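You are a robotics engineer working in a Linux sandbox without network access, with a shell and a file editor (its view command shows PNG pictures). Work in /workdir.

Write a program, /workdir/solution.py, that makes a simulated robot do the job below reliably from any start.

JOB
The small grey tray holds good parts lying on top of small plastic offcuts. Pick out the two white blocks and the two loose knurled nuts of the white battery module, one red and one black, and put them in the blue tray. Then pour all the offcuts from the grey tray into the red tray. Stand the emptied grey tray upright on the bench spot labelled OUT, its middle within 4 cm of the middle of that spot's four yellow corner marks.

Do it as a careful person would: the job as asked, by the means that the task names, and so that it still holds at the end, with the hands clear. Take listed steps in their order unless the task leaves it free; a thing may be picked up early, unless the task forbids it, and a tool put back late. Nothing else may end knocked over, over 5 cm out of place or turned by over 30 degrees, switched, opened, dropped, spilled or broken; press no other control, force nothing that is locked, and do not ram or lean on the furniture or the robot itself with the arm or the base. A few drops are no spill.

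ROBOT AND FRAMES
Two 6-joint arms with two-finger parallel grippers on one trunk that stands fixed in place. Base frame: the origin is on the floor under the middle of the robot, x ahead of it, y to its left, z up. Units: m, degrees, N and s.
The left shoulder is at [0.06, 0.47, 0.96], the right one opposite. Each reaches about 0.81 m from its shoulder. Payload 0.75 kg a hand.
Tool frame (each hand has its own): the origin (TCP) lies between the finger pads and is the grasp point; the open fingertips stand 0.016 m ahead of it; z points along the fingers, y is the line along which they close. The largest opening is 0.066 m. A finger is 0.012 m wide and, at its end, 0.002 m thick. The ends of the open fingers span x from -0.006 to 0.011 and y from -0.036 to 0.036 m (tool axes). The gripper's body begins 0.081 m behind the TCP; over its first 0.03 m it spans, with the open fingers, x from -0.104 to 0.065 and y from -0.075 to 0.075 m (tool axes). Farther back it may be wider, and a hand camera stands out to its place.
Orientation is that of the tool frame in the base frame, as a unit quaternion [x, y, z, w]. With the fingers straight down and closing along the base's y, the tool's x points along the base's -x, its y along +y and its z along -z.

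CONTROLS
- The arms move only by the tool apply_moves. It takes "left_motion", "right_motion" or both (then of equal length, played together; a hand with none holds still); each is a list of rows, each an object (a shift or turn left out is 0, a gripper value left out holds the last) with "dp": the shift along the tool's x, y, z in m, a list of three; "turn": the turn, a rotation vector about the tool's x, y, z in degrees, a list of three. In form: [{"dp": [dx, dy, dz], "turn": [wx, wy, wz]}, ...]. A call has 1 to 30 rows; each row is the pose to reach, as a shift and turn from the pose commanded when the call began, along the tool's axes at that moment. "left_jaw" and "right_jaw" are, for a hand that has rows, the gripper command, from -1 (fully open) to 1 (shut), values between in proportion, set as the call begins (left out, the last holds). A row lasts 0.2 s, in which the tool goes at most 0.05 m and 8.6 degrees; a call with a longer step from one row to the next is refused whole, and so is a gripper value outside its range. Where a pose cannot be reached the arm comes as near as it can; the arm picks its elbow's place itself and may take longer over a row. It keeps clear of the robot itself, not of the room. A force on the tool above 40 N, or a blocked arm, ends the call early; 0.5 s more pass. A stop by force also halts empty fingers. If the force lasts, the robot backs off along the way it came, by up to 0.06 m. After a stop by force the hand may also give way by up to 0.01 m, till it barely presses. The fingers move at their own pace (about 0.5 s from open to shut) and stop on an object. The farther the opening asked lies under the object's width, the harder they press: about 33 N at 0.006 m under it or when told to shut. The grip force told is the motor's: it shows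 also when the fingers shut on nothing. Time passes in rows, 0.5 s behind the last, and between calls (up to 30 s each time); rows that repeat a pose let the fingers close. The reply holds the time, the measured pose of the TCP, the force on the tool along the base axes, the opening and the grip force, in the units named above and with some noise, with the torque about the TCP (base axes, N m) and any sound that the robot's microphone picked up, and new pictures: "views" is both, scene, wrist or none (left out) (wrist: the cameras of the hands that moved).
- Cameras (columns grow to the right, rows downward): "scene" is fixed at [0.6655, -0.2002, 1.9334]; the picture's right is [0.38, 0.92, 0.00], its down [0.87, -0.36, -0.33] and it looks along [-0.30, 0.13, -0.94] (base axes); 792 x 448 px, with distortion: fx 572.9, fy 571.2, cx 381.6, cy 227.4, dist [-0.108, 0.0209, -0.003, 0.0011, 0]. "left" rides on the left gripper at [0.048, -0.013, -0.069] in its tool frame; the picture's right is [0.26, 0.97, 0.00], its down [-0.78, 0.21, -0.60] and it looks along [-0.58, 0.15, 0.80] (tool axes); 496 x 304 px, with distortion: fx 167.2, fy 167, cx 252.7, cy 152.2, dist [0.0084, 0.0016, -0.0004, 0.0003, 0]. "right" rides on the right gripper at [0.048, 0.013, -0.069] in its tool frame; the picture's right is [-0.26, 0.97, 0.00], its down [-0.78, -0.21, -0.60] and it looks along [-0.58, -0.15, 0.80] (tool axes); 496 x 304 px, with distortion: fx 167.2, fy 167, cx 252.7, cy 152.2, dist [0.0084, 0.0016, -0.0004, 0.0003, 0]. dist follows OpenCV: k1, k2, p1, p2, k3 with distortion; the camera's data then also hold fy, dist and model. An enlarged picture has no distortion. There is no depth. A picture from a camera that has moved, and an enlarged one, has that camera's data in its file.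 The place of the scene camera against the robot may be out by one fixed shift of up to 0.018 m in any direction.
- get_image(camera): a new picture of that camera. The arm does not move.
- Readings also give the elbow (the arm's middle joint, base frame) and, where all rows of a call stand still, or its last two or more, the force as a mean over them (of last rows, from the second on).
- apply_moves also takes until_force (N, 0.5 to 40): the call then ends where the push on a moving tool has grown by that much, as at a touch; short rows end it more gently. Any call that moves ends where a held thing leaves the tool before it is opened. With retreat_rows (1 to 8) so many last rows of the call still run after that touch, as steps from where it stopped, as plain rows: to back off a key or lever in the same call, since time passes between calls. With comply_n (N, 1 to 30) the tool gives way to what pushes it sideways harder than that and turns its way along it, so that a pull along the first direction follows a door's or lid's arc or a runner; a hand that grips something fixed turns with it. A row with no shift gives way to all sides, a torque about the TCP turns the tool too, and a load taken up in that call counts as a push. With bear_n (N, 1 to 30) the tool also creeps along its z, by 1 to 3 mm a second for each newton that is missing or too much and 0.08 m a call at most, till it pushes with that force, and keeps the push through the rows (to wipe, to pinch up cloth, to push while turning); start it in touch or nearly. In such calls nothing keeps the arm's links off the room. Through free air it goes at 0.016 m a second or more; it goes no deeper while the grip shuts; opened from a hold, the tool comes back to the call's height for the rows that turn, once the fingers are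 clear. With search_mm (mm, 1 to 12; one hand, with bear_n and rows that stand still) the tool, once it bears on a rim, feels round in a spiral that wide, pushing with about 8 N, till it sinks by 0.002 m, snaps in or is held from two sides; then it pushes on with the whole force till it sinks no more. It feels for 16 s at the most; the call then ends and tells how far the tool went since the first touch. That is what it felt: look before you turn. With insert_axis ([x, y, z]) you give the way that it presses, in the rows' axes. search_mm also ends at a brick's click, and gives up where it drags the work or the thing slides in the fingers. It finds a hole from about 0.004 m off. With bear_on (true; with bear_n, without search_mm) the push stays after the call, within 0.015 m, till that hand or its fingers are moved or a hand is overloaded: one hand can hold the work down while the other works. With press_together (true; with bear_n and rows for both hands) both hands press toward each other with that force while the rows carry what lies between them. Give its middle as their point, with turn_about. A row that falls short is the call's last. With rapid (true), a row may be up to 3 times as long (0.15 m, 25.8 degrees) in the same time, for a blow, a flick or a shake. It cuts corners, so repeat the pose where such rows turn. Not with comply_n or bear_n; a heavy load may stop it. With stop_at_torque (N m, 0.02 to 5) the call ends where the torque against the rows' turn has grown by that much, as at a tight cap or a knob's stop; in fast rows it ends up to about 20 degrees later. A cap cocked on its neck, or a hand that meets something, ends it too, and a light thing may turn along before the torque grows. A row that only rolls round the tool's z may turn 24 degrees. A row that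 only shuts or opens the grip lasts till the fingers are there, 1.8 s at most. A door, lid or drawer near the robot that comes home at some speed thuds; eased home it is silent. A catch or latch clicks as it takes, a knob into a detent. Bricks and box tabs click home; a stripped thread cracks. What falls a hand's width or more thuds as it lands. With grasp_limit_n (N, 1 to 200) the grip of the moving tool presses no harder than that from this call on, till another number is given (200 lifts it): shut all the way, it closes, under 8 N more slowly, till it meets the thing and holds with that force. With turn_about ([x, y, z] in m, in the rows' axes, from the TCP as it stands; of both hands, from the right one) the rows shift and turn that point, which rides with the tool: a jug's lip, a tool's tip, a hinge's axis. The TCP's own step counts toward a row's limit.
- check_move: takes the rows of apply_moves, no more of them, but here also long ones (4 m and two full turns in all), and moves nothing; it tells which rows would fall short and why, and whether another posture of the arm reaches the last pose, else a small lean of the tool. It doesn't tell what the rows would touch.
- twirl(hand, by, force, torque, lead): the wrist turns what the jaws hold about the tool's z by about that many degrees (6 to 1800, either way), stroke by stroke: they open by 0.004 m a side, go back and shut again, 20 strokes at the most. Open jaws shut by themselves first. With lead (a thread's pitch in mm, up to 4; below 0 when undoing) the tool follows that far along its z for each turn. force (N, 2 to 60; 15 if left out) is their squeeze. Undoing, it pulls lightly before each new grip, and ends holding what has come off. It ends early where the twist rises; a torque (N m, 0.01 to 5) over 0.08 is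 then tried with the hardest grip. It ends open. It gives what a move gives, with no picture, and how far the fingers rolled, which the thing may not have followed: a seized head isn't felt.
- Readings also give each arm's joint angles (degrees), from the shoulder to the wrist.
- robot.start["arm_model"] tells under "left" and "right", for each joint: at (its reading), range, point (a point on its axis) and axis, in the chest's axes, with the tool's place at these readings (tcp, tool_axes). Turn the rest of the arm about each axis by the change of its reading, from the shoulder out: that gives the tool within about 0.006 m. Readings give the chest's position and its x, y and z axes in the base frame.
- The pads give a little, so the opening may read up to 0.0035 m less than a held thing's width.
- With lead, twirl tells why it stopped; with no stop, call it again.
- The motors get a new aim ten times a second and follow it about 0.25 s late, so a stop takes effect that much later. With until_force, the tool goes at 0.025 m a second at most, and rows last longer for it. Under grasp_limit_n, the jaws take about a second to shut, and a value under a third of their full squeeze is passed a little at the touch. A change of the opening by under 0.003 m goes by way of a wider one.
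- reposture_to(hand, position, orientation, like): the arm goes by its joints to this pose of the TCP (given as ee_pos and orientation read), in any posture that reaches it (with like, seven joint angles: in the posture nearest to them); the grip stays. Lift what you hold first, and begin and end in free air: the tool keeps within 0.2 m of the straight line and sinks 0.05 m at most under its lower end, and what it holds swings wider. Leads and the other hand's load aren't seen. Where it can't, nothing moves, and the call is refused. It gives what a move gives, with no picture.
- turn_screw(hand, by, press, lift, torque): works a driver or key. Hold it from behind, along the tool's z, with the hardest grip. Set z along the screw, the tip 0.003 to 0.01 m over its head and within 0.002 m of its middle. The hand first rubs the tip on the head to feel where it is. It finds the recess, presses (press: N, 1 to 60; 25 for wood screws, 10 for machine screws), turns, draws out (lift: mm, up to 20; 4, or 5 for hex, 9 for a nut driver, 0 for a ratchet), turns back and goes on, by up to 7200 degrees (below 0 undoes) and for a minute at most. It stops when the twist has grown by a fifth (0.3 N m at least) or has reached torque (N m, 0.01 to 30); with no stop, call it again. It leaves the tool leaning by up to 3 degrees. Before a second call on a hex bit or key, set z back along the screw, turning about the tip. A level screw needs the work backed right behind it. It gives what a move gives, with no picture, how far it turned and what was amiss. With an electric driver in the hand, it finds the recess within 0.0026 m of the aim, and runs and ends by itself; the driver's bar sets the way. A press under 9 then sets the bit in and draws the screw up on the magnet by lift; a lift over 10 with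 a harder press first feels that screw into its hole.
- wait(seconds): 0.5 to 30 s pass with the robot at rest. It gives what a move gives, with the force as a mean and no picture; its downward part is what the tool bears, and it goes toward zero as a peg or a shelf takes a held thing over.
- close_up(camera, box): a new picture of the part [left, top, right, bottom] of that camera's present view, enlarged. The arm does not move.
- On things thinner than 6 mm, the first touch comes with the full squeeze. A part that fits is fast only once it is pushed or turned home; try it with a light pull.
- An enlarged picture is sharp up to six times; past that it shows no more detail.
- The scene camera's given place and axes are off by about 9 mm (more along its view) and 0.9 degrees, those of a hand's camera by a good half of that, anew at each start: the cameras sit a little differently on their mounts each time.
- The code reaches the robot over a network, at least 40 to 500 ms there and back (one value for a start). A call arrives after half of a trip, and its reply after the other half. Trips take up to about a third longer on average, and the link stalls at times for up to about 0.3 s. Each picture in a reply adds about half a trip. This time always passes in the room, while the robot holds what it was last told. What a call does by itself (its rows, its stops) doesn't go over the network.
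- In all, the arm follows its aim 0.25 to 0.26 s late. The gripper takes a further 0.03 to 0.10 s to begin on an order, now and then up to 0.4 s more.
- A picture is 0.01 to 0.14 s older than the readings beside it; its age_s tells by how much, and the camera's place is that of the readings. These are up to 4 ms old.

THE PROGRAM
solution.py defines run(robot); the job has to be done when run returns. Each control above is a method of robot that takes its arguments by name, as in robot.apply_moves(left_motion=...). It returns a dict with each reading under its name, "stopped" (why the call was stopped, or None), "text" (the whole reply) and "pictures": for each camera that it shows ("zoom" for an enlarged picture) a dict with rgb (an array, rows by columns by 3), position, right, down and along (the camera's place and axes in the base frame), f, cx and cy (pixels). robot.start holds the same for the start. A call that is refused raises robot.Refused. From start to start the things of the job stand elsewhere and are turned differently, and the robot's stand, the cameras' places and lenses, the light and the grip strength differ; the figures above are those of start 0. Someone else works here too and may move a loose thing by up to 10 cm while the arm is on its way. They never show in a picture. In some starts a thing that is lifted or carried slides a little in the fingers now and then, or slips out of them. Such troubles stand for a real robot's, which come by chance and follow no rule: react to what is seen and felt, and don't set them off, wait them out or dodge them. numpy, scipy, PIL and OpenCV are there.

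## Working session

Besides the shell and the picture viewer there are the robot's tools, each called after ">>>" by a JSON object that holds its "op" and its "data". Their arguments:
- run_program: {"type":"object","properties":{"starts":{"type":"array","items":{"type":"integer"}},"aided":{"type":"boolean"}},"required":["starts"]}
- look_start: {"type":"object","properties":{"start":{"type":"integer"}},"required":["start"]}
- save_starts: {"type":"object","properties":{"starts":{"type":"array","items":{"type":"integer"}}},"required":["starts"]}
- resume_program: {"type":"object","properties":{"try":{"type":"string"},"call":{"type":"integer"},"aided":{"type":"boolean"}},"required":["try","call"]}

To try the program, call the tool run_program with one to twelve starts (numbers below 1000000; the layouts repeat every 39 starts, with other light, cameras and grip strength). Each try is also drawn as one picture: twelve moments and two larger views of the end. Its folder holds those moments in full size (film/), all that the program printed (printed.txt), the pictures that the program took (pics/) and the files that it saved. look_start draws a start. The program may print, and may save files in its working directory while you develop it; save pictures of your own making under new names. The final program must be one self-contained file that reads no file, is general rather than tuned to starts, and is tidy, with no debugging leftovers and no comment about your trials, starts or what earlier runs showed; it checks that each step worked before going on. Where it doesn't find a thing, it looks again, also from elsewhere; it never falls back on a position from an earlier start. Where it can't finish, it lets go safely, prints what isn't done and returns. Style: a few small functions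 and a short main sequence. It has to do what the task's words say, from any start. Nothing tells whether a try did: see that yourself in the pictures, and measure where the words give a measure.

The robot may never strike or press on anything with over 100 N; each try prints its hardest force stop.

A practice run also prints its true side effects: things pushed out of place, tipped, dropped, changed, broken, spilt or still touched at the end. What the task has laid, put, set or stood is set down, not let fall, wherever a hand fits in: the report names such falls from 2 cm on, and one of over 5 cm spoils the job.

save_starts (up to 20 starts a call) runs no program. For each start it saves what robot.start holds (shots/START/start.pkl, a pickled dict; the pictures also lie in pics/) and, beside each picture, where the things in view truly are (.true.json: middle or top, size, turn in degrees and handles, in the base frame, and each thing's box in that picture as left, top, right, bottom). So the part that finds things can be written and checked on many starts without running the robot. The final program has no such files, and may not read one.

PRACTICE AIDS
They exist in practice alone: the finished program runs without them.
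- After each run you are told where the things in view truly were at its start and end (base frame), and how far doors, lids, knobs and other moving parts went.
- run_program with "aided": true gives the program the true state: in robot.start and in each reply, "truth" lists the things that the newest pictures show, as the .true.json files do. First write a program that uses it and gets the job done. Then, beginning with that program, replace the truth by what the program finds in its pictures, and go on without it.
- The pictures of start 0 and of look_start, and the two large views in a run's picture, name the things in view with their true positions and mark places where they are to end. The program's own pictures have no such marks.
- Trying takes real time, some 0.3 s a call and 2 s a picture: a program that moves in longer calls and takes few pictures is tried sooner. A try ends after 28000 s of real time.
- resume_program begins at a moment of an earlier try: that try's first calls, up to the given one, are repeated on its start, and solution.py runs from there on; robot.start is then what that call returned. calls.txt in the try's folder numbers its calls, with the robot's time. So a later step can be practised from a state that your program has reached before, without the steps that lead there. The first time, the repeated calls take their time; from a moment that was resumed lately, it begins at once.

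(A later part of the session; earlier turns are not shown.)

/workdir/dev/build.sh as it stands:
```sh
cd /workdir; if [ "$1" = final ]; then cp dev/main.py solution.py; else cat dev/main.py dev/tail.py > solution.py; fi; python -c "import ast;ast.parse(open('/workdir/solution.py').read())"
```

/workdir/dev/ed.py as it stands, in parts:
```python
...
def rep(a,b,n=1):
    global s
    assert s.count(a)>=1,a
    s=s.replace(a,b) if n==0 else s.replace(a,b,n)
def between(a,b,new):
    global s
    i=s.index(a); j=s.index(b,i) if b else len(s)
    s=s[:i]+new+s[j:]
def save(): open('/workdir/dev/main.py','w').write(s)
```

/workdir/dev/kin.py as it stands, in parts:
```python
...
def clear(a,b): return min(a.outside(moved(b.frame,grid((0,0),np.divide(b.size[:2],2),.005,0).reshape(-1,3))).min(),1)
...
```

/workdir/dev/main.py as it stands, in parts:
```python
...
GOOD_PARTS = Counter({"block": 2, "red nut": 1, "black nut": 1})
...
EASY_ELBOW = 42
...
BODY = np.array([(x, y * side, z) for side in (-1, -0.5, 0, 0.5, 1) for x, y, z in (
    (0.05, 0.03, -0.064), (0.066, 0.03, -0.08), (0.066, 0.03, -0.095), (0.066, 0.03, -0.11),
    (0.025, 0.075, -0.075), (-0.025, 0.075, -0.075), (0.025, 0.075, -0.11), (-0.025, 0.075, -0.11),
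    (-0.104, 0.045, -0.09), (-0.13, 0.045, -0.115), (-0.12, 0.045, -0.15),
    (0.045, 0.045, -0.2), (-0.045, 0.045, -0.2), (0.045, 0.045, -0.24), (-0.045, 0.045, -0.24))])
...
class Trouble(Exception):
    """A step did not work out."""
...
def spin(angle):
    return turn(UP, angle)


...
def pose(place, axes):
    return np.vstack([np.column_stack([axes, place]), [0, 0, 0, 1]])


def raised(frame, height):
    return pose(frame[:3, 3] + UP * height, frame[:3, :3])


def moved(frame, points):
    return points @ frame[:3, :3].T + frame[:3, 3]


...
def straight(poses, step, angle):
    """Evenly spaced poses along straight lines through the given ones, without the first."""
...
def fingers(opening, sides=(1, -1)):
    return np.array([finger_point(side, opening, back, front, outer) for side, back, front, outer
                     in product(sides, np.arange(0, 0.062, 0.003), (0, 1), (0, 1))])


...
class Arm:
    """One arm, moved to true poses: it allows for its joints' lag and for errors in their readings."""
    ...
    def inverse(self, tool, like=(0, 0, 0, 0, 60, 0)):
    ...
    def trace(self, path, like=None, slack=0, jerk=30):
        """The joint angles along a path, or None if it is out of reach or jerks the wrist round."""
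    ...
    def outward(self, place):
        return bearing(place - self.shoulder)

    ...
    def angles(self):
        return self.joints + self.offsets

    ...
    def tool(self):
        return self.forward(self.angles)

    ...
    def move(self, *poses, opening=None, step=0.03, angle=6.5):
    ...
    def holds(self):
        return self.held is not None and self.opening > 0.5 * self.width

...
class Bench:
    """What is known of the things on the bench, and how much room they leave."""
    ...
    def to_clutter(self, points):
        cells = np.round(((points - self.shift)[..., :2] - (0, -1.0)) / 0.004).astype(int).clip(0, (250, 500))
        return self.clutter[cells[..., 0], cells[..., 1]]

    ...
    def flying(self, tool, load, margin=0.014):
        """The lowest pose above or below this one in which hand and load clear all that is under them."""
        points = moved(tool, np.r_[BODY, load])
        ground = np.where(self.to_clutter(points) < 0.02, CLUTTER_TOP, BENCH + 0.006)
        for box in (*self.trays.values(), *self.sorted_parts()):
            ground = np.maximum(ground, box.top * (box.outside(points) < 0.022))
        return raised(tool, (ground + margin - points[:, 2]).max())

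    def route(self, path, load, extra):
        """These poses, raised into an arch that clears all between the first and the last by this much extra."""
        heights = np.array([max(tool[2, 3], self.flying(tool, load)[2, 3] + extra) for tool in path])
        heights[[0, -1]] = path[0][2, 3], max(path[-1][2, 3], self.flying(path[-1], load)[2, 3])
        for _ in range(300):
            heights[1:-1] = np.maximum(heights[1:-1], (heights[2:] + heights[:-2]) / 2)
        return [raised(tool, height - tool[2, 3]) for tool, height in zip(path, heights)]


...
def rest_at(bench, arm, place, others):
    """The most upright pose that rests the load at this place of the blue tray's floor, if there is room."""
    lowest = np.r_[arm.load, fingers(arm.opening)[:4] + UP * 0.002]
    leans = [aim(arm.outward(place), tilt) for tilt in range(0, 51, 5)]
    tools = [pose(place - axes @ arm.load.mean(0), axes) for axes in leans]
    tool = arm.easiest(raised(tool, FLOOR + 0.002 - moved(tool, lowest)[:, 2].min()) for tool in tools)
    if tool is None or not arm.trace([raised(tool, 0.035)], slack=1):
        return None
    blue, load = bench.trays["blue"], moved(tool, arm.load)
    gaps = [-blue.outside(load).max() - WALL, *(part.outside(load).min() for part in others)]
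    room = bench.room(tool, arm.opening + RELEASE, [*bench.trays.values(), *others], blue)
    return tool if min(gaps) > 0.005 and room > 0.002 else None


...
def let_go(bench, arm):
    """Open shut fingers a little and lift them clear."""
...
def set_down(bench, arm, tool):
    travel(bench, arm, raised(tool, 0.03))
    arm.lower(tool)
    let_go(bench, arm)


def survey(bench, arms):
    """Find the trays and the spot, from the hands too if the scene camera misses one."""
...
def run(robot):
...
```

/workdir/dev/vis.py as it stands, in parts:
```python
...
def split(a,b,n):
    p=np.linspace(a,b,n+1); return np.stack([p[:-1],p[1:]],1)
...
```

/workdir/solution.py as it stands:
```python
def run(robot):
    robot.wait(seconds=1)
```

```bash
cd /workdir; sed -n 820,1200p dev/main.py; cat dev/tail.py; cat dev/x2.py
```

```text
    blue, others = bench.trays["blue"], bench.sorted_parts()
    spacing = lambda place: min([0.046, *(apart(place, part.place) for part in others)])
    effort = lambda place: (apart(place, bench.trays["grey"].place) + 3 * max(0.55, apart(place, arm.shoulder))
                            + 6 * max(-0.04, blue.outside(place)) - 6 * spacing(place))
    places = moved(blue.frame, grid((0, 0), np.divide(blue.size[:2], 2) - 0.022, 0.0075, 0).reshape(-1, 3))
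    free = []
    for place in sorted(places, key=effort):
        if (tool := rest_at(bench, arm, place, others)) is not None:
            free.append((place, tool))
            if len(pack(free, arm.shoulder)) > to_come:
                break
    if free:
        return pack(free, arm.shoulder)[0][1]
    crowded = (rest_at(bench, arm, place, []) for place in sorted(places, key=spacing, reverse=True))
    return next((tool for tool in crowded if tool is not None), None)


def pour_path(bench, hold, target, heading, rise, roll, count):
    """Roll the held tray over, its lowest corner as close above the target as the hand allows."""
    size, load = SIZES["grey"], moved(hold, Box("grey", (0, 0), 0).corners())
    tilt = np.degrees(np.arccos(-hold[2, 2]))
    down = -(aim(heading, tilt + rise, roll) @ hold[:3, :3])[2]
    spout = np.r_[np.sign(down[:2]) * (np.divide(size[:2], 2) - 0.015), size[2] + 0.03]
    path = []
    for s in np.linspace(0, 1, count):
        axes = aim(heading, tilt + s * rise, s * roll)
        path.append(bench.flying(pose(target - axes @ moved(hold, spout * min(1, 1.6 * s)), axes), load, 0.018))
    return path


def plan_pour(bench, arm, tool, hold):
    """The cost and poses of the best pour into the red tray, from this pose with this hold."""
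    red, options = bench.trays["red"], {}
    side, steep = -np.sign(hold[1, 3]), 50 - np.degrees(np.arccos(-hold[2, 2]))
    targets = grid((0, 0), (0.08, 0.027), 0.027, 0).reshape(-1, 3)
    for local, swing, (rise, roll) in product(targets, range(-90, 91, 15), ((42, 155), (52, 140))):
        target = moved(red.frame, local)
        shape = (target, arm.outward(target) + swing, rise + 2 * steep, side * roll)
        first, last = pour_path(bench, hold, *shape, 2)
        if arm.reaches(first) and arm.trace([last], slack=1):
            fall = moved(last @ hold, Box("grey", (0, 0), 0).corners())[:, 2].min() - FLOOR
            around = abs(wrap(shape[1] - bearing(tool[:3, 2])))
            cost = 20 * fall + 25 * red.outside(target) + 4 * abs(local[0]) + around / 150
            options.setdefault((swing, roll), []).append((cost, shape))
    cheapest = lambda group: sorted(group, key=lambda option: option[0])
    for cost, shape in cheapest(option for group in options.values() for option in cheapest(group)[:2]):
        path = pour_path(bench, hold, *shape, 28)
        if arm.trace(path):
            return cost, path
    return None


def plan_stand(bench, arm, hold):
    """The cost and the pose of the best way to stand the held tray on the spot."""
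    options = []
    for shift, yaw in product(grid((0, 0), 0.012, 0.012, 0).reshape(-1, 3), range(0, 360, 10)):
        tray = Box("grey", bench.spot + shift, yaw)
        tool = tray.frame @ np.linalg.inv(hold)
        if abs(wrap(bearing(tool[:3, 2]) - arm.outward(tray.place))) < 80 and arm.reaches(tool, raised(tool, 0.045)):
            room = min(bench.room(tool, PINCH_OPENING, [bench.trays["red"], bench.trays["blue"]]),
                       bench.to_clutter(moved(tray.frame, tray.corners())).min(), 0.03)
            if room > 0.003:
                cost = 40 * np.linalg.norm(shift) - 80 * room + abs(wrap(yaw - 90, 180)) / 60
                options.append((cost, (cost, tool)))
    return best(options)


def plan_pinch(bench, arm, to_pour):
    """The pose that pinches a wall of the grey tray so that the rest of the job is within reach."""
    tray, options = bench.trays["grey"], []
    for side, way in product(range(4), (90, -90)):
        out = tray.yaw + 90 * side
        place = tray.place + spin(out) @ (tray.size[side % 2] / 2 - WALL / 2, 0.005 * np.sign(way), 0.036)
        tools = {tilt: pose(place, aim(out + way, tilt)) for tilt in (50, 43, 36)}
        rooms = {tilt: min(0.0025, bench.room(tool, PINCH_OPENING, bench.trays.values())) for tilt, tool in tools.items()}
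        tilt = max(rooms, key=rooms.get)
        tool, hold = tools[tilt], np.linalg.inv(tools[tilt]) @ tray.frame
        if rooms[tilt] < 0 or abs(wrap(out + way - arm.outward(place))) > 80 or not arm.reaches(tool, raised(tool, 0.06)):
            continue
        stand = plan_stand(bench, arm, hold)
        pour = plan_pour(bench, arm, tool, hold) if to_pour else (0,)
        if pour and (stand or to_pour):
            options.append((pour[0] + (stand[0] if stand else 20) - 500 * rooms[tilt] + side % 2, tool))
    return best(options)


# ---------------------------------------------------------------- steps

def travel(bench, arm, tool, opening=None):
    """Take the hand and its load to a pose, or as little above it as is safe."""
    load = fingers(opening or arm.opening) if arm.load is None else arm.load
    shift, twist = difference(arm.tool, tool)
    half_way = arm.tool @ pose(shift / 2, turn(twist, 0.5))
    other_way_round = [pose(half_way[:3, 3], spin(180) @ half_way[:3, :3])]
    # Dipping the fingers on the way keeps the wrist from stretching out, where it would whirl round.
    for via, extra, dip in product(([], other_way_round), (0.02, 0.01, 0), (0, 10, 20, 30, -10, -20)):
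        line = [arm.tool, arm.tool, *straight([arm.tool, *via, tool], 0.025, 6)]
        dips = dip * np.r_[0, np.sin(np.linspace(0, np.pi, len(line) - 1))]
        path = bench.route([arm.leaned(p, angle) for p, angle in zip(line, dips)], load, extra)
        if arm.trace(path, arm.angles, slack=2, jerk=42):
            return arm.move(*path[1:], opening=opening if arm.load is None else None)
    raise Trouble("there is no way for the hand to its goal")


def let_go(bench, arm):
    """Open shut fingers a little and lift them clear."""
    if arm.held:
        frame = arm.tool @ arm.hold
        bench.note_left(Box(arm.held.kind, moved(arm.tool, arm.load.mean(0)), bearing(frame[:3, 0])))
    arm.held = arm.load = None
    if arm.reply[f"{arm.side}_grip_force"] > 1:
        arm.grip(arm.opening + RELEASE)
    clear = bench.flying(arm.tool, fingers(arm.opening), 0.024)
    arm.move(raised(arm.tool, max(0.005, clear[2, 3] - arm.tool[2, 3])))


def set_down(bench, arm, tool):
    travel(bench, arm, raised(tool, 0.03))
    arm.lower(tool)
    let_go(bench, arm)


def survey(bench, arms):
    """Find the trays and the spot, from the hands too if the scene camera misses one."""
    for arm in arms:
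        arm.jump(arm.rest)
    scene = bench.view()
    complete = bench.discover(scene) or bench.discover(bench.view())
    for arm, y in product(arms, (0.3, 0.0)):
        if not complete:
            place = np.array([0.5, y * arm.sign, BENCH])
            arm.jump(arm.overlook(place, 0.36, arm.outward(place)))
            picture = bench.robot.get_image(camera=arm.side)["pictures"][arm.side]
            complete = bench.discover(View(picture, camera_of(picture)))
            arm.jump(arm.rest)
    if not complete:
        raise Trouble("the three trays and the spot are not all in sight")
    bench.map_clutter(scene)


def locate(bench, arm, kind):
    """Find a tray from above, wherever it is now."""
    guess = bench.trays[kind]
    for attempt in range(5):
        outward, swing = arm.outward(guess.place), (0, 65, -65)[(attempt + bench.setbacks) % 3]
        heading = outward + wrap(guess.yaw - 90 - outward + swing, 180)
        travel(bench, arm, arm.overlook(guess.place, VIEW_FROM[kind] + 0.02 * attempt, heading), JAW)
        view = arm.view()
        found = find_tray(view, kind, guess.place, 0.14, guess.yaw)
        tray = found and arm.fit_tray(view, found, 0.02, (10, 6, 4, 3, 2.5))
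        bench.trays[kind] = tray or bench.trays[kind]
        if tray and apart(tray.place, guess.place) < 0.2 * VIEW_FROM[kind]:
            return
        guess = tray or found or guess
        if not tray and attempt % 2:
            travel(bench, arm, arm.rest)
            guess = bench.look_for(kind)
    raise Trouble(f"the {kind} tray is not found again")


def look_closely(bench, arm, kind):
    """Refine a tray's place and the arm's offsets in an enlarged view. Returns it and whether they fit."""
    old = bench.trays[kind]
    view = arm.view(moved(old.frame, old.corners() * 1.15))
    tray = arm.fit_tray(view, old, 0.004, (16, 10, 6, 4, 4))
    bench.trays[kind] = tray or old
    return view, tray is not None


def come_down(bench, arm, kind, plan, height, opening=None):
    """Lower the hand to a pose planned at a tray, after making sure that the tray has stayed in place."""
    stayed = False
    for _ in range(4):
        tool, before = plan(), bench.trays[kind]
        if tool is None:
            raise Trouble(f"there is no room or reach for the hand at the {before.name}")
        travel(bench, arm, raised(tool, height), opening)
        if look_closely(bench, arm, kind)[1] or stayed:
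            return arm.lower(bench.trays[kind].frame @ np.linalg.inv(before.frame) @ tool)
        locate(bench, arm, kind)
        stayed = apart(bench.trays[kind].place, before.place) < 0.01
    raise Trouble(f"the {before.name} does not stay in place")


def parts_in(bench, arm, kind):
    """The good parts that lie in a tray, blocks first."""
    locate(bench, arm, kind)
    view, tray = look_closely(bench, arm, kind)[0], bench.trays[kind]
    return [part for sort in GOOD_PARTS for part in find_parts(view, sort, tray.place, 0.6 * tray.size[0], tray)]


def offcuts_left(bench, arm):
    """Take the arm away and look into the grey tray with the scene camera."""
    travel(bench, arm, arm.rest)
    tray = bench.trays["grey"]
    view = bench.view(moved(tray.frame, tray.corners() * 1.6))
    tray = find_tray(view, "grey", tray.place, 0.024, tray.yaw)
    return tray is not None and is_littered(view, tray)


def strays(bench, arm, place):
    """The good parts that lie loose on the bench around a place."""
    place = np.r_[place[:2], BENCH]
    travel(bench, arm, arm.overlook(place, 0.28, arm.outward(place) + (0, 35, -35)[bench.setbacks % 3]), JAW)
    view = arm.view(grid(place, 0.16, 0.16, BENCH).reshape(-1, 3))
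    for tray in bench.trays.values():
        view.hide(moved(tray.frame, tray.corners()))
    parts = [part for kind in GOOD_PARTS for part in find_parts(view, kind, place, 0.2)]
    return sorted((part for part in parts if bench.to_clutter(part.place) > 0.045),
                  key=lambda part: apart(part.place, place))


def align(bench, arm):
    """Find the spot's marks from the hand, and bring the scene camera in line with that."""
    travel(bench, arm, arm.overlook(bench.spot, 0.28, arm.outward(bench.spot)))
    spot = find_spot(arm.view(), bench.spot, 0.06)
    if spot is not None:
        bench.shift += spot - bench.spot
        bench.spot = spot


def get_ready(bench, arm):
    """Bring the hand camera, the arm and the scene camera in line with each other."""
    grey = bench.trays["grey"]
    arm.jump(arm.overlook(grey.place, VIEW_FROM["grey"] + 0.04 * bench.setbacks, 25 * arm.sign * bench.setbacks))
    arm.calibrate()
    locate(bench, arm, "grey")
    align(bench, arm)
    return True


def still_missing(bench, arm):
    """The good parts that have not been taken or are not to be seen in the blue tray."""
    found = parts_in(bench, arm, "blue")
    seen = [part for part in found if bench.taken[part.kind]]
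    hidden = [old for old in bench.sorted_parts() if all(part.outside(old.place) > 0.01 for part in seen)]
    bench.note_sorted(seen + hidden)
    return GOOD_PARTS - (Counter(part.kind for part in seen) & bench.taken)


def draw_out(bench, arm, part):
    """Draw a part away from the grey tray's walls, with the shut fingertips on its top."""
    tray = bench.trays["grey"]
    inward = tray.frame[:3, :2] @ -np.sign((part.place - tray.place) @ tray.frame[:3, :2])
    touch = part.place + 0.002 * inward + UP * (part.size[2] - 0.007)
    leans = [aim(arm.outward(touch), tilt) for tilt in range(0, 31, 10)]
    tool = arm.easiest(pose(touch - axes @ PAD, axes) for axes in leans)
    if tool is None:
        raise Trouble(f"the {part.name} is out of reach")
    travel(bench, arm, tool, 0)
    arm.lower(tool)
    arm.move(pose(0.014 * inward, np.eye(3)) @ tool, step=0.003)
    let_go(bench, arm)


def next_part(bench, arm, missing):
    """A missing part and the plan to take it, from the grey tray or else from the bench around."""
    for place in (None, *bench.dropped_at[-1:], bench.trays["grey"].place, bench.trays["blue"].place):
        parts = parts_in(bench, arm, "grey") if place is None else strays(bench, arm, place)
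        wanted = [part for part in parts if missing[part.kind]]
        for part in wanted:
            if plan := plan_grasp(bench, arm, part, [other for other in parts if other is not part]):
                return part, plan
        if wanted and place is None:
            draw_out(bench, arm, wanted[bench.setbacks % len(wanted)])
            raise Trouble("a part lay too close to the walls to be grasped")
    raise Trouble(f"no {' or '.join(missing)} is found where the fingers can take it")


def take(bench, arm, part, plan):
    """Grasp a part after a second look from just above it."""
    tool, opening, width = plan
    travel(bench, arm, tool, opening)
    in_tray = bench.tray_at(part.place)
    view = look_closely(bench, arm, "grey")[0] if in_tray else arm.view(moved(part.frame, part.corners() * (4, 4, 1)))
    again = find_parts(view, part.kind, part.place, 0.04 if in_tray else 0.06, in_tray and bench.trays["grey"])
    seen = best((np.linalg.norm(new.place - part.place), new) for new in again)
    if seen is None or np.linalg.norm(seen.place - part.place) > (0.012 if in_tray else 0.025):
        raise Trouble(f"the {part.name} is not where it was seen")
    arm.lower(pose(seen.place - part.place, np.eye(3)) @ tool)
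    arm.grasp(Box(part.kind, seen.place, part.yaw, part.place[2]), 0.01, width + 0.005)
    bench.taken[part.kind] += 1
    arm.move(bench.flying(arm.tool, arm.load, 0.018))


def sort_parts(bench, arm):
    """Move one more good part to the blue tray, or tell that all are seen there."""
    missing = still_missing(bench, arm)
    if missing:
        part, plan = next_part(bench, arm, missing)
        take(bench, arm, part, plan)
        come_down(bench, arm, "blue", lambda: plan_drop(bench, arm, sum(missing.values()) - 1), 0.03)
        bench.delivered[part.kind] += 1
        let_go(bench, arm)
    return not missing


def pinch(bench, arm, to_pour):
    """Pinch a wall of the grey tray."""
    come_down(bench, arm, "grey", lambda: plan_pinch(bench, arm, to_pour), 0, PINCH_OPENING)
    arm.grasp(bench.trays["grey"], 0.0008, 0.006)
    del bench.trays["grey"]


def pour(bench, arm):
    """Empty the held tray into the red one and turn it upright again."""
    for _ in range(3):
        plan = plan_pour(bench, arm, arm.tool, arm.hold)
        if plan is None:
            raise Trouble("the red tray is out of reach with this hold")
        path = plan[1]
        travel(bench, arm, path[0])
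        before, bench.trays["red"] = bench.trays["red"], bench.look_for("red")
        if bench.trays["red"] is before:
            break
    arm.move(*path)
    arm.move(*path[-2:-5:-1], *path[-3:])
    bench.poured = True
    arm.move(*path[::-1])


def clear_tray(bench, arm):
    """Pour the grey tray out and stand it on the spot, or tell that it is seen there empty."""
    if not bench.poured:
        locate(bench, arm, "red")
    locate(bench, arm, "grey")
    look_closely(bench, arm, "grey")
    full = not bench.poured or offcuts_left(bench, arm)
    if not full and np.linalg.norm(bench.trays["grey"].place - bench.spot) < 0.028:
        return True
    pinch(bench, arm, full)
    if full:
        pour(bench, arm)
    plan = plan_stand(bench, arm, arm.hold)
    if plan is None:
        raise Trouble("the spot is out of reach with this hold")
    set_down(bench, arm, plan[1])
    return False


def persist(step, bench, arm, rounds):
    """Repeat a step till it tells that its goal is reached; after trouble, put back what is held."""
    for _ in range(rounds):
        try:
            done = step(bench, arm)
            bench.setbacks = 0
            if done:
                return True
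        except Trouble as trouble:
            print("Setback:", trouble)
            bench.setbacks += 1
            if arm.holds():
                set_down(bench, arm, arm.held.frame @ np.linalg.inv(arm.hold))
            else:
                let_go(bench, arm)
    return False


def run(robot):
    bench, arms = Bench(robot), [Arm(robot, side) for side in ("left", "right")]
    try:
        survey(bench, arms)
        arm = arms[int(bench.trays["grey"].place[1] < 0)]
        if not persist(get_ready, bench, arm, 4):
            raise Trouble("nothing is sorted or poured, as the hand camera can't be brought in line")
        if not persist(sort_parts, bench, arm, 18):
            print("Not done: not all good parts are seen in the blue tray")
            if GOOD_PARTS - bench.delivered:
                raise Trouble("nothing is poured, as a good part may still be in the grey tray")
        if not persist(clear_tray, bench, arm, 6):
            print("Not done: the grey tray is not seen empty on the spot")
        travel(bench, arm, arm.rest)
    except Trouble as trouble:
        print("Not done:", trouble)


# ---- development logging
import pickle as _pk, traceback as _tb, time as _time
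np.set_printoptions(precision=1, suppress=True, linewidth=220)
_LOG, _LINES = [], []
def _say(*a):
    _LINES.append(' '.join(str(x) for x in a))
class _Rb:
    def __init__(s, r): s.r, s.start, s.Refused, s.clock = r, r.start, r.Refused, 0
    def __getattr__(s, n):
        def f(**k):
            o = getattr(s.r, n)(**k); s.clock = o.get('clock', s.clock); _LOG.append((n, k, o)); return o
        return f
def _wrap(owner, name, show):
    g = owner if isinstance(owner, dict) else None
    f = g[name] if g else getattr(owner, name)
    def w(*a, **k):
        t = _time.process_time()
        try: r = f(*a, **k)
        except Trouble as e:
            _say('#%d' % len(_LOG), name, 'TROUBLE', e); raise
        s = show(r, *a, **k)
        if s is not None: _say('#%d' % len(_LOG), '%.0fs' % _R[0].clock, name, s, ('cpu %.1f' % (_time.process_time() - t)) * (_time.process_time() - t > 1.5))
        return r
    if g: g[name] = w
    else: setattr(owner, name, w)
_R = [None]
_bx = lambda b: 'None' if b is None else '%s%s%.0f' % (b.kind, b.place[:2] * 1e3, b.yaw)
_tl = lambda t: 'None' if t is None else '%s h%.0f t%.0f' % (t[:3, 3] * 1e3, bearing(t[:3, 2] - t[:3, 0]), np.degrees(np.arccos(np.clip(-t[2, 2], -1, 1))))
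_err = lambda arm, t: 'err %s %s F%s' % ((arm.tool[:3, 3] - t[:3, 3]) * 1e3, difference(t, arm.tool)[1], np.round(arm.reply[arm.side + '_ft_force']).astype(int))
G = globals()
_wrap(Arm, 'move', lambda r, arm, *p, **k: _tl(p[-1]) + ' ' + _err(arm, p[-1]) + ' w%.1f' % (arm.opening * 1e3))
_wrap(Arm, 'jump', lambda r, arm, t, *a: _tl(t) + ' ' + _err(arm, t))
_wrap(Arm, 'grip', lambda r, arm, o: '%.1f -> %.1f %s' % (o * 1e3, arm.opening * 1e3, _tl(arm.tool)))
_wrap(Arm, 'calibrate', lambda r, arm: str(arm.mount[:3, 3] * 1e3))
_wrap(Arm, 'fit_tray', lambda r, arm, *a: _bx(r) + ' off %s' % arm.offsets)
_wrap(Bench, 'look_for', lambda r, b, k: '%s %s' % (r is not b.trays[k], _bx(r)))
_wrap(Bench, 'discover', lambda r, b, v: ' '.join(map(_bx, b.trays.values())) + ' spot %s' % (None if b.spot is None else b.spot[:2] * 1e3))
_wrap(G, 'find_parts', lambda r, v, k, *a: ' '.join(map(_bx, r)) if r else None)
_wrap(G, 'align', lambda r, b, *a: 'shift %s spot %s' % (b.shift * 1e3, b.spot * 1e3))
_wrap(G, 'plan_grasp', lambda r, *a: 'None' if r is None else _tl(r[0]) + ' o%.0f' % (r[1] * 1e3))
_wrap(G, 'plan_drop', lambda r, *a: _tl(r))
_wrap(G, 'plan_pinch', lambda r, *a: _tl(r))
_wrap(G, 'let_go', lambda *a: '')
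_wrap(G, 'look_closely', lambda *a: None)
_wrap(Arm, 'lower', lambda *a: None)
_wrap(Arm, 'play', lambda *a, **k: None)
_travel = travel
def travel(bench, arm, tool, opening=None):
    try: return _travel(bench, arm, tool, opening)
    except Trouble as e:
        _say('travel TROUBLE', e, _tl(arm.tool), arm.angles, '->', _tl(tool), arm.inverse(tool)); raise
_run = run
def run(robot):
    _R[0] = r = _Rb(robot)
    try: _run(r)
    except Exception: print(_tb.format_exc()[-900:])
    finally:
        open('log.txt', 'w').write('\n'.join(_LINES) + '\n')
        _pk.dump((robot.start, _LOG), open('log.pkl', 'wb'))
        print('calls', len(_LOG), 'clock', r.clock)

_take0 = take
_rng = [None]
_slips = Counter()
def take(bench, arm, part, plan):
    _take0(bench, arm, part, plan)
    if _rng[0] is None: _rng[0] = np.random.default_rng(int(bench.robot.start['pictures']['scene']['rgb'].sum()) + SEED)
    g = _rng[0]
    if _slips[part.kind] < (2 if part.kind == 'black nut' else 1) and g.random() < (0.85 if part.kind == 'black nut' else 0.5):
        _slips[part.kind] += 1
        way = g.uniform(0.15, 0.75) * (bench.trays['blue'].place - part.place) * (1, 1, 0) if g.random() < 0.25 else 0
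        t = arm.tool
        t = pose(t[:3, 3] + way + np.r_[g.normal(0, 0.005, 2), g.uniform(0, 0.015)], turn(t[:3, 1], g.uniform(-15, 15)) @ t[:3, :3])
        try: travel(bench, arm, t)
        except Trouble: pass
        print('drop', part.kind, 'carry' if np.any(way) else 'lift')
        arm.grip(0.04); arm.grip(0)
```

```bash
cd /workdir; sh dev/build.sh final; ls dev; for f in dev/k_*.txt; do echo == $f; wc -l $f; grep -v "ok$" $f | cut -c1-220 | head -40; done; cat dev/kin.py; ps aux | grep python | head
```

```text
a.png
b.png
build.sh
c.png
collect.py
collect2.py
data.py
ds.py
e1.py
e2.py
e3.py
e4.py
e5.py
e6.py
e7.py
ed.py
k1.txt
k2.txt
k_blue.txt
k_grey.txt
k_red.txt
kin.py
kin2.py
layouts.pkl
m0.png
m10.png
m20.png
m30.png
main.py
main_v3.py
main_v4.py
mont.py
nutviews.pkl
parts
probe_lib.py
replay.py
see.py
sets
show.py
t1.py
t10.pkl
t10.py
t11.py
t12.py
t13.py
t14.pkl
t14.py
t15.py
t16.py
t17.py
t18.py
t19.py
t2.py
t20.py
t21.py
t22.py
t23.py
t24.py
t25.py
t26.py
t27.py
t28.py
t29.py
t3.pkl
t3.py
t30.py
t31.py
t32.py
t33.py
t34.py
t35.py
t36.py
t37.py
t38.py
t39.py
t4.pkl
t4.py
t40.py
t41.py
t42.py
t43.py
t44.py
t5.py
t6.py
t7.py
t8.py
t9.py
tail.py
vis.py
x1.py
x2.py
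== dev/k_blue.txt
6 dev/k_blue.txt
................
 0 16 blue [ 13. -73.] 89 {'Setback: there is no way for the hand to its goal': 2, 'Not done: a move is out of reach': 1}
.........
 0 26 blue [ 90. -12.] 11 {'Setback: there is no way for the hand to its goal': 5}
...................................
 1 23 blue [  6. -84.] 131 {'Setback: there is no way for the hand to its goal': 1, 'Not done: a move is out of reach': 1}
...............
== dev/k_grey.txt
0 dev/k_grey.txt
..............................................................................
== dev/k_red.txt
2 dev/k_red.txt
...
 0 3 red [-24.  53.] 98 {'Setback: there is no room or reach for the hand at the grey tray': 6, 'Not done: the grey tray is not seen empty on the spot': 1}
..........................................................................
"""Whole runs on an ideal arm with true perception: kin.py moved? seeds layouts..."""
import sys,pickle,time; sys.path.insert(0,'/workdir/dev')
import main; from main import *
np.set_printoptions(precision=0,suppress=True,linewidth=200)
S=pickle.load(open('/workdir/dev/t14.pkl','rb')); TR=pickle.load(open('/workdir/dev/layouts.pkl','rb'))
main.LAG[:]=0; W={}
class Dummy:
    def hide(s,*a): pass
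class Rb:
    class Refused(Exception): pass
    def __init__(s,i): s.start=pickle.load(open(f'/workdir/shots/{i}/start.pkl','rb')); s.r=dict(s.start,stopped=None); s.arms={h:Arm(s,h) for h in('left','right')}; s.q={h:a.joints for h,a in s.arms.items()}; s.rows=0
    def put(s,h,T,like):
        a=s.arms[h]; s.q[h]=q=a.inverse(T,like); s.r=dict(s.r); s.r.update({h+'_ee_pos':T[:3,3],h+'_orientation':Rotation.from_matrix(T[:3,:3]).as_quat(),h+'_joint angles':np.insert(q*a.mirror,2,0)}); return s.r
    def reposture_to(s,hand,position,orientation,like): return s.put(hand,pose(position,Rotation.from_quat(orientation).as_matrix()),np.delete(like,2)*s.arms[hand].mirror)
    def apply_moves(s,**k):
        h='left' if 'left_motion' in k else 'right'; T0=s.arms[h].forward(s.q[h])
        for row in k[h+'_motion']: s.put(h,T0@pose(row['dp'],turn(row['turn'],1)),s.q[h]); s.rows+=1
        if h+'_jaw' in k:
            w=(1-k[h+'_jaw'])/2*JAW; s.r[h+'_grip_force']=33*(w==0)
            if w==0:
                p=min(W['parts'],key=lambda p:apart(p.place,T0[:3,3])); w=.002
                if T0[2,3]<.9145 and apart(p.place,T0[:3,3])<.012: w=p.size[1]; W['parts'].remove(p)
            s.r[h+'_width']=w
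        return s.r
def survey(b,arms):
    for a in arms: a.jump(a.rest)
    b.trays=dict(W['trays']); b.spot=W['spot']; b.clutter=W['clutter']
def calibrate(a): a.mount=np.eye(4)
def note_left(b,t,nl=Bench.note_left):
    nl(b,t)
    if t.kind=='grey': W['trays']['grey']=t
    else: W['parts'].append(Box(t.kind,t.place+rng.normal(0,.003,3),t.yaw,FLOOR))
noisy=lambda t:Box(t.kind,t.place+rng.normal(0,.001,3),t.yaw+rng.normal(0,1),t.place[2])
main.survey=survey; Arm.calibrate=calibrate; Arm.view=lambda a,p=None:Dummy(); Bench.view=lambda a,p=None:Dummy(); Bench.note_left=note_left
main.find_tray=lambda v,k,*a,**kw:noisy(W['trays'][k]); Arm.fit_tray=lambda a,v,t,*r:noisy(W['trays'][t.kind]); main.find_spot=lambda *a:W['spot']; main.is_littered=lambda *a:False
main.find_parts=lambda v,k,c,h,t=None:[noisy(p) for p in W['parts'] if p.kind==k and t is not None and t.outside(p.place)<0]
def clear(a,b): return min(a.outside(moved(b.frame,grid((0,0),np.divide(b.size[:2],2),.005,0).reshape(-1,3))).min(),1)
for seed in range(*map(int,sys.argv[2].split(':'))):
  for i in map(int,sys.argv[3:]) if sys.argv[3:] else range(39):
    rng=np.random.default_rng([seed,i]); tr,spot,cl=S[i]; T=TR[i]
    W.update(trays={k:Box(k,T[n][:2],tr[k].yaw if k!='grey' else 90) for k,n in(('grey','scrap tray'),('blue','busbar tray'),('red','reject tray'))},spot=np.r_[T['outfeed spot'][:2],BENCH],clutter=cl.astype('f4')); note=''
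    if sys.argv[1]!='none':
        k=sys.argv[1]; b=Bench(None); b.clutter=W['clutter']
        for _ in range(200):
            a=rng.uniform(0,360); d=rng.uniform(.04,.1)*spin(a)[:,0]; o=W['trays'][k]; n=Box(k,o.place+d,o.yaw+rng.uniform(-20,20))
            if all(clear(n,t)>.01 for t in [*W['trays'].values(),Box('grey',W['spot'],90)] if t.kind!=k or t.place[0]==W['spot'][0]) and b.to_clutter(moved(n.frame,n.corners())).min()>.01 and n.place[0]>.3: W['trays'][k]=n; note='%s %s %.0f'%(k,d[:2]*1e3,n.yaw); break
    g=W['trays']['grey']; W['parts']=[Box(k,moved(g.frame,np.array([y,-x,0])),g.yaw,z) for k,x,y,z in(('block',0,-.034,.889),('block',0,.035,.889),('red nut',.016,-.002,.887),('black nut',-.016,-.001,.887))]
    out=[]; main.print=lambda *a:out.append(' '.join(map(str,a))[:70]); r=Rb(i); t0=time.time(); main.run(r)
    if out: print('\n',seed,i,note,dict(Counter(out)),flush=True)
    else: print('.',end='',flush=True)
agent     6371  0.0  0.0   4320  2660 ?        S    20:51   0:00 grep python
```

```bash
cd /workdir/dev; cat kin2.py | head -30; cat > kin3.py <<'EOF'
import sys
sys.path.insert(0,'/workdir/dev')
import main
_t=main.travel
import numpy as np
def travel(b,arm,tool,opening=None):
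    try: return _t(b,arm,tool,opening)
    except main.Trouble as e:
        import inspect
        print('travel',e,[f.function for f in inspect.stack()[1:4]],arm.held and arm.held.kind,'\n  from',arm.tool[:3,3]*1e3,arm.angles,'\n  to',tool[:3,3]*1e3,arm.inverse(tool),arm.inverse(tool,arm.angles), 'fly', b.flying(tool, main.fingers(arm.opening) if arm.load is None else arm.load)[2,3]*1e3); raise
main.travel=travel
exec(open('/workdir/dev/kin.py').read())
EOF
timeout 500 python kin3.py blue 0:1 16 26; timeout 200 python kin3.py blue 1:2 23
```

```text
import sys; args=sys.argv[1:]; sys.argv=['kin','none','0:0']
exec(open('kin.py').read().split('for seed in')[0])
tv=main.travel
class Stop(BaseException): pass
def t(b,a,tool,o=None):
    try: tv(b,a,tool,o)
    except Trouble:
        print(a.tool[:3,3]*1e3,a.angles,'->',tool[:3,3]*1e3,a.inverse(tool),a.held and a.held.kind)
        line=[a.tool,*straight([a.tool,tool],.025,6)]; q=a.angles
        for dip in (0,10,20,30):
          q=a.angles; dips=dip*np.sin(np.linspace(0,np.pi,len(line)))
          for n,p in enumerate(b.route([pose(p[:3,3],turn(spin(a.outward(p[:3,3]))[:,1],d)@p[:3,:3]) for p,d in zip(line,dips)],a.load if a.held else fingers(.06))):
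            q0=q; q=a.inverse(p,q)
            if not a.trace([p],q0,2) or abs(q-q0).max()>30: print('   ',n,len(line),p[:3,3]*1e3,q0,q); break
        raise Stop
main.travel=t
sys.argv=['kin']+args
exec('for seed in'+open('kin.py').read().split('for seed in')[1].replace('main.run(r)','\n    try: main.run(r)\n    except Stop: pass'))
travel there is no way for the hand to its goal ['locate', 'parts_in', 'still_missing'] None 
  from [ 373. -207.  944.] [-65.  63.  21.   1.  46.  -2.] 
  to [ 322. -113. 1040.] [-66.  32.  55.   2.  52. -67.] [-66.  32.  55.   2.  52. -67.] fly 939.8981264978347
travel there is no way for the hand to its goal ['locate', 'parts_in', 'still_missing'] None 
  from [ 373. -207.  949.] [-65.  64.  19.   1.  47.  -2.] 
  to [ 365.  -87. 1037.] [-61.  31.  58.  -2.  51.  56.] [-61.  31.  58.  -2.  51.  56.] fly 925.4569871720811

 0 16 blue [ 13. -73.] 89 {'Setback: there is no way for the hand to its goal': 2, 'Not done: a move is out of reach': 1}
travel there is no way for the hand to its goal ['come_down', 'sort_parts', 'persist'] block 
  from [419.  63. 962.] [-46.  34.  59.  -7.  80.  44.] 
  to [ 532. -100.  947.] [-50.  58.  30.  -0.  42.   0.] [-50.  58.  30.  -0.  42.   0.] fly 980.8379444903549
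travel there is no way for the hand to its goal ['come_down', 'sort_parts', 'persist'] block 
  from [419. 133. 962.] [-40.  23.  77.  -8.  74.  52.] 
  to [ 531. -101.  947.] [-50.  59.  29.   0.  42.   0.] [-50.  59.  29.   0.  42.   0.] fly 980.8379444903555
travel there is no way for the hand to its goal ['come_down', 'sort_parts', 'persist'] block 
  from [418.  61. 962.] [-46.  34.  59.  -7.  80.  43.] 
  to [ 531. -103.  947.] [-51.  60.  27.   0.  43.  -0.] [-51.  60.  27.   0.  43.  -0.] fly 980.837944490355
travel there is no way for the hand to its goal ['come_down', 'sort_parts', 'persist'] block 
  from [415. 131. 962.] [-44.  28.  69.   0.  83.  46.] 
  to [ 534. -102.  948.] [-50.  60.  26.  -0.  44.   0.] [-50.  60.  26.  -0.  44.   0.] fly 977.0786110706654
travel there is no way for the hand to its goal ['come_down', 'sort_parts', 'persist'] block 
  from [417.  65. 962.] [-46.  33.  61.  -7.  79.  44.] 
  to [ 530. -101.  947.] [-51.  58.  30.  -0.  42.   0.] [-51.  58.  30.  -0.  42.   0.] fly 980.8379444903547

 0 26 blue [ 90. -12.] 11 {'Setback: there is no way for the hand to its goal': 5}
travel there is no way for the hand to its goal ['locate', 'parts_in', 'still_missing'] None 
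  from [ 428. -179.  944.] [-62.  64.  19.   6.  47.  -8.] 
  to [ 450.  -59. 1045.] [-53.  38.  45.  -2.  57.  83.] [-53.  38.  45.  -2.  57.  83.] fly 926.631037916109

 1 23 blue [  6. -84.] 131 {'Setback: there is no way for the hand to its goal': 1, 'Not done: a move is out of reach': 1}
```

```bash
cd /workdir/dev; cp main.py main_v5.py; cat ed.py; cat > e8.py <<'EOF'
from ed import *
rep('''        """These poses, raised into an arch that clears all between the first and the last by this much extra."""
        heights = np.array([max(tool[2, 3], self.flying(tool, load)[2, 3] + extra) for tool in path])
        heights[[0, -1]] = path[0][2, 3], max(path[-1][2, 3], self.flying(path[-1], load)[2, 3])
''','''        """These poses, raised into an arch that clears all under it; before its end, by this much extra."""
        heights = np.array([max(tool[2, 3], self.flying(tool, load)[2, 3] + extra * (tool is not path[-1]))
                            for tool in path])
''')
rep('''        line = [arm.tool, arm.tool, *straight([arm.tool, *via, tool], 0.025, 6)]
        dips = dip * np.r_[0, np.sin(np.linspace(0, np.pi, len(line) - 1))]
''','''        line = [arm.tool, *straight([arm.tool, *via, tool], 0.025, 6)]
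        dips = dip * np.sin(np.linspace(0, np.pi, len(line)))
''')
rep('''        if arm.trace(path, arm.angles, slack=2, jerk=42):
            return arm.move(*path[1:], opening''','''        if arm.trace(path, arm.angles, slack=2, jerk=42):
            return arm.move(*path, opening''')
rep('''    if tool is None or not arm.trace([raised(tool, 0.035)], slack=1):
''','''    if tool is None or not arm.trace([bench.flying(tool, lowest, 0.022)], slack=1):
''')
save()
EOF
python e8.py; (timeout 500 python kin3.py blue 0:1 16 26; timeout 200 python kin3.py blue 1:2 23)
```

```text
s=open('/workdir/dev/main.py').read()
def rep(a,b,n=1):
    global s
    assert s.count(a)>=1,a
    s=s.replace(a,b) if n==0 else s.replace(a,b,n)
def between(a,b,new):
    global s
    i=s.index(a); j=s.index(b,i) if b else len(s)
    s=s[:i]+new+s[j:]
def save(): open('/workdir/dev/main.py','w').write(s)
.travel there is no way for the hand to its goal ['locate', 'parts_in', 'still_missing'] None 
  from [ 518. -112.  944.] [-52.  59.  30.  -1.  42.   1.] 
  to [ 436.  -22. 1045.] [-52.  31.  54.  -1.  59.  28.] [-52.  31.  54.  -1.  59.  28.] fly 922.6576411943986
travel there is no way for the hand to its goal ['locate', 'parts_in', 'still_missing'] None 
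  from [ 518. -112.  949.] [-52.  59.  28.  -1.  43.   1.] 
  to [ 412.  -44. 1047.] [-56.  32.  53.   1.  60. -41.] [-56.  32.  53.   1.  60. -41.] fly 924.3362479186542
travel there is no way for the hand to its goal ['locate', 'parts_in', 'still_missing'] None 
  from [ 518. -112.  954.] [-52.  59.  27.  -1.  44.   1.] 
  to [ 405.  -53. 1049.] [-57.  29.  59.   3.  52. -93.] [-57.  29.  59.   3.  52. -93.] fly 925.997590396232
travel there is no way for the hand to its goal ['locate', 'parts_in', 'still_missing'] None 
  from [ 518. -112.  959.] [-52.  59.  26.  -0.  45.   1.] 
  to [ 436.  -22. 1045.] [-52.  31.  54.  -1.  59.  28.] [-52.  31.  54.  -1.  59.  28.] fly 922.6576411943986
travel there is no way for the hand to its goal ['locate', 'parts_in', 'still_missing'] None 
  from [ 518. -112.  964.] [-52.  60.  24.  -0.  46.   1.] 
  to [ 412.  -44. 1047.] [-56.  32.  53.   1.  60. -41.] [-56.  32.  53.   1.  60. -41.] fly 924.3362479186542
travel there is no way for the hand to its goal ['locate', 'parts_in', 'still_missing'] None 
  from [ 518. -112.  969.] [-52.  60.  22.  -0.  48.   1.] 
  to [ 405.  -53. 1049.] [-57.  29.  59.   3.  52. -93.] [-57.  29.  59.   3.  52. -93.] fly 925.997590396232
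travel there is no way for the hand to its goal ['locate', 'parts_in', 'still_missing'] None 
  from [ 518. -112.  974.] [-52.  61.  19.  -0.  50.   1.] 
  to [ 436.  -22. 1045.] [-52.  31.  54.  -1.  59.  28.] [-52.  31.  54.  -1.  59.  28.] fly 922.6576411943986

 0 26 blue [ 90. -12.] 11 {'Setback: there is no way for the hand to its goal': 7, 'Not done: a move is out of reach': 1}
.
```

```bash
cd /workdir/dev; cat > e8.py <<'EOF'
from ed import *
rep('''    # Dipping the fingers on the way keeps the wrist from stretching out, where it would whirl round.
    for via, extra, dip in product(([], other_way_round), (0.02, 0.01, 0), (0, 10, 20, 30, -10, -20)):
''','''    drawn_in = [pose(arm.tool[:3, 3] - 0.06 * spin(arm.outward(arm.tool[:3, 3]))[:, 0], arm.tool[:3, :3])]
    # Dipping the fingers on the way keeps the wrist from stretching out, where it would whirl round.
    for via, extra, dip in product(([], other_way_round, drawn_in), (0.02, 0.01, 0), (0, 10, 20, 30, -10, -20)):
''')
save()
EOF
python e8.py; (timeout 500 python kin3.py blue 0:1 26)
```

```text
travel there is no way for the hand to its goal ['locate', 'parts_in', 'still_missing'] None 
  from [ 518. -112.  944.] [-52.  59.  30.  -1.  42.   1.] 
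  to [ 436.  -22. 1045.] [-52.  31.  54.  -1.  59.  28.] [-52.  31.  54.  -1.  59.  28.] fly 922.6576411943986
travel there is no way for the hand to its goal ['locate', 'parts_in', 'still_missing'] None 
  from [ 518. -112.  949.] [-52.  59.  28.  -1.  43.   1.] 
  to [ 412.  -44. 1047.] [-56.  32.  53.   1.  60. -41.] [-56.  32.  53.   1.  60. -41.] fly 924.3362479186542
travel there is no way for the hand to its goal ['locate', 'parts_in', 'still_missing'] None 
  from [ 518. -112.  954.] [-52.  59.  27.  -1.  44.   1.] 
  to [ 405.  -53. 1049.] [-57.  29.  59.   3.  52. -93.] [-57.  29.  59.   3.  52. -93.] fly 925.997590396232
travel there is no way for the hand to its goal ['locate', 'parts_in', 'still_missing'] None 
  from [ 518. -112.  959.] [-52.  59.  26.  -0.  45.   1.] 
  to [ 436.  -22. 1045.] [-52.  31.  54.  -1.  59.  28.] [-52.  31.  54.  -1.  59.  28.] fly 922.6576411943986
travel there is no way for the hand to its goal ['locate', 'parts_in', 'still_missing'] None 
  from [ 518. -112.  964.] [-52.  60.  24.  -0.  46.   1.] 
  to [ 412.  -44. 1047.] [-56.  32.  53.   1.  60. -41.] [-56.  32.  53.   1.  60. -41.] fly 924.3362479186542
travel there is no way for the hand to its goal ['locate', 'parts_in', 'still_missing'] None 
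  from [ 518. -112.  969.] [-52.  60.  22.  -0.  48.   1.] 
  to [ 405.  -53. 1049.] [-57.  29.  59.   3.  52. -93.] [-57.  29.  59.   3.  52. -93.] fly 925.997590396232
travel there is no way for the hand to its goal ['locate', 'parts_in', 'still_missing'] None 
  from [ 518. -112.  974.] [-52.  61.  19.  -0.  50.   1.] 
  to [ 436.  -22. 1045.] [-52.  31.  54.  -1.  59.  28.] [-52.  31.  54.  -1.  59.  28.] fly 922.6576411943986

 0 26 blue [ 90. -12.] 11 {'Setback: there is no way for the hand to its goal': 7, 'Not done: a move is out of reach': 1}
```

```bash
cd /workdir/dev; timeout 500 python kin2.py blue 0:1 26; cat > kin4.py <<'EOF'
import sys; args=sys.argv[1:]; sys.argv=['kin','none','0:0']
exec(open('kin.py').read().split('for seed in')[0])
tv=main.travel
class Stop(BaseException): pass
def t(b,a,tool,o=None):
    try: tv(b,a,tool,o)
    except Trouble:
        pts=moved(a.tool,np.r_[BODY,fingers(o or a.opening)]); d=b.to_clutter(pts); k=d<.02
        print(o, a.opening, pts[k]*1e3, d[k]*1e3, b.flying(a.tool,fingers(o or a.opening))[2,3], b.flying(a.tool,fingers(a.opening))[2,3])
        raise Stop
main.travel=t
sys.argv=['kin']+args
exec('for seed in'+open('kin.py').read().split('for seed in')[1].replace('main.run(r)','\n    try: main.run(r)\n    except Stop: pass'))
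EOF
python kin4.py blue 0:1 26
```

```text
[ 518. -112.  944.] [-52.  59.  30.  -1.  42.   1.] -> [ 436.  -22. 1045.] [-52.  31.  54.  -1.  59.  28.] None
0.066 0.037 [[ 554. -100.  935.]
 [ 554.  -98.  938.]
 [ 554.  -96.  941.]
 [ 554.  -94.  944.]
 [ 554.  -92.  946.]
 [ 554.  -90.  949.]] [17. 17. 18. 18. 20. 20.] 0.9831355350903062 0.9344895617442485
.Traceback (most recent call last):
  File "/workdir/dev/kin2.py", line 6, in t
    try: tv(b,a,tool,o)
         ~~^^^^^^^^^^^^
  File "/workdir/dev/main.py", line 922, in travel
    raise Trouble("there is no way for the hand to its goal")
main.Trouble: there is no way for the hand to its goal

During handling of the above exception, another exception occurred:

Traceback (most recent call last):
  File "/workdir/dev/kin2.py", line 18, in <module>
    exec('for seed in'+open('kin.py').read().split('for seed in')[1].replace('main.run(r)','\n    try: main.run(r)\n    except Stop: pass'))
    ~~~~^^^^^^^^^^^^^^^^^^^^^^^^^^^^^^^^^^^^^^^^^^^^^^^^^^^^^^^^^^^^^^^^^^^^^^^^^^^^^^^^^^^^^^^^^^^^^^^^^^^^^^^^^^^^^^^^^^^^^^^^^^^^^^^^^^^^
  File "<string>", line 12, in <module>
  File "/workdir/dev/main.py", line 1186, in run
    if not persist(sort_parts, bench, arm, 18):
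           ~~~~~~~^^^^^^^^^^^^^^^^^^^^^^^^^^^^
  File "/workdir/dev/main.py", line 1165, in persist
    done = step(bench, arm)
  File "/workdir/dev/main.py", line 1108, in sort_parts
    missing = still_missing(bench, arm)
  File "/workdir/dev/main.py", line 1054, in still_missing
    found = parts_in(bench, arm, "blue")
  File "/workdir/dev/main.py", line 1007, in parts_in
    locate(bench, arm, kind)
    ~~~~~~^^^^^^^^^^^^^^^^^^
  File "/workdir/dev/main.py", line 967, in locate
    travel(bench, arm, arm.overlook(guess.place, VIEW_FROM[kind] + 0.02 * attempt, heading), JAW)
    ~~~~~~^^^^^^^^^^^^^^^^^^^^^^^^^^^^^^^^^^^^^^^^^^^^^^^^^^^^^^^^^^^^^^^^^^^^^^^^^^^^^^^^^^^^^^^
  File "/workdir/dev/kin2.py", line 12, in t
    for n,p in enumerate(b.route([pose(p[:3,3],turn(spin(a.outward(p[:3,3]))[:,1],d)@p[:3,:3]) for p,d in zip(line,dips)],a.load if a.held else fingers(.06))):
                         ~~~~~~~^^^^^^^^^^^^^^^^^^^^^^^^^^^^^^^^^^^^^^^^^^^^^^^^^^^^^^^^^^^^^^^^^^^^^^^^^^^^^^^^^^^^^^^^^^^^^^^^^^^^^^^^^^^^^^^^^^^^^^^^^^^^^
TypeError: Bench.route() missing 1 required positional argument: 'extra'
```

```bash
cd /workdir/dev; cat > e8.py <<'EOF'
from ed import *
rep('''    drawn_in = [pose(arm.tool[:3, 3] - 0.06 * spin(arm.outward(arm.tool[:3, 3]))[:, 0], arm.tool[:3, :3])]
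''','')
rep('([], other_way_round, drawn_in)','([], other_way_round)')
rep('''    """Open shut fingers a little and lift them clear."""''','''    """Open shut fingers a little and lift them clear; draw an outstretched arm in a little."""''')
rep('''    clear = bench.flying(arm.tool, fingers(arm.opening), 0.024)
    arm.move(raised(arm.tool, max(0.005, clear[2, 3] - arm.tool[2, 3])))
''','''    clear = raised(arm.tool, max(0.005, bench.flying(arm.tool, fingers(arm.opening), 0.024)[2, 3] - arm.tool[2, 3]))
    drawn_in = pose(clear[:3, 3] - 0.02 * spin(arm.outward(clear[:3, 3]))[:, 0], clear[:3, :3])
    arm.move(*([clear] if arm.angles[2] > EASY_ELBOW else [clear, drawn_in]))
''')
between('def persist(','',
'''def put_back(bench, arm):
    """Set what is held down where it was taken, and lift the hand clear. Tells whether that worked."""
    for _ in range(3):
        try:
            if arm.holds():
                set_down(bench, arm, arm.held.frame @ np.linalg.inv(arm.hold))
            else:
                let_go(bench, arm)
            return True
        except Trouble as trouble:
            print("Setback:", trouble)
    return False


def persist(step, bench, arm, rounds):
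    """Repeat a step till it tells that its goal is reached; after trouble, put back what is held."""
    for _ in range(rounds):
        try:
            done = step(bench, arm)
            bench.setbacks = 0
            if done:
                return True
        except Trouble as trouble:
            print("Setback:", trouble)
            bench.setbacks += 1
            if not put_back(bench, arm) and arm.holds():
                raise Trouble(f"the {arm.held.name} can't be set down, and the steps after it are left out")
    return False


def work(bench, arm):
    if not persist(get_ready, bench, arm, 4):
        raise Trouble("nothing is sorted or poured, as the hand camera can't be brought in line")
    if not persist(sort_parts, bench, arm, 18):
        print("Not done: not all good parts are seen in the blue tray")
        if GOOD_PARTS - bench.delivered:
            raise Trouble("nothing is poured, as a good part may still be in the grey tray")
    if not persist(clear_tray, bench, arm, 6):
        raise Trouble("the grey tray is not seen empty on the spot")


def run(robot):
    bench, arms = Bench(robot), [Arm(robot, side) for side in ("left", "right")]
    try:
        survey(bench, arms)
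        arm = arms[int(bench.trays["grey"].place[1] < 0)]
        try:
            work(bench, arm)
        finally:
            withdraw(bench, arm)
    except Trouble as trouble:
        print("Not done:", trouble)
''')
save()
EOF
echo
```

```text
(no output)
```

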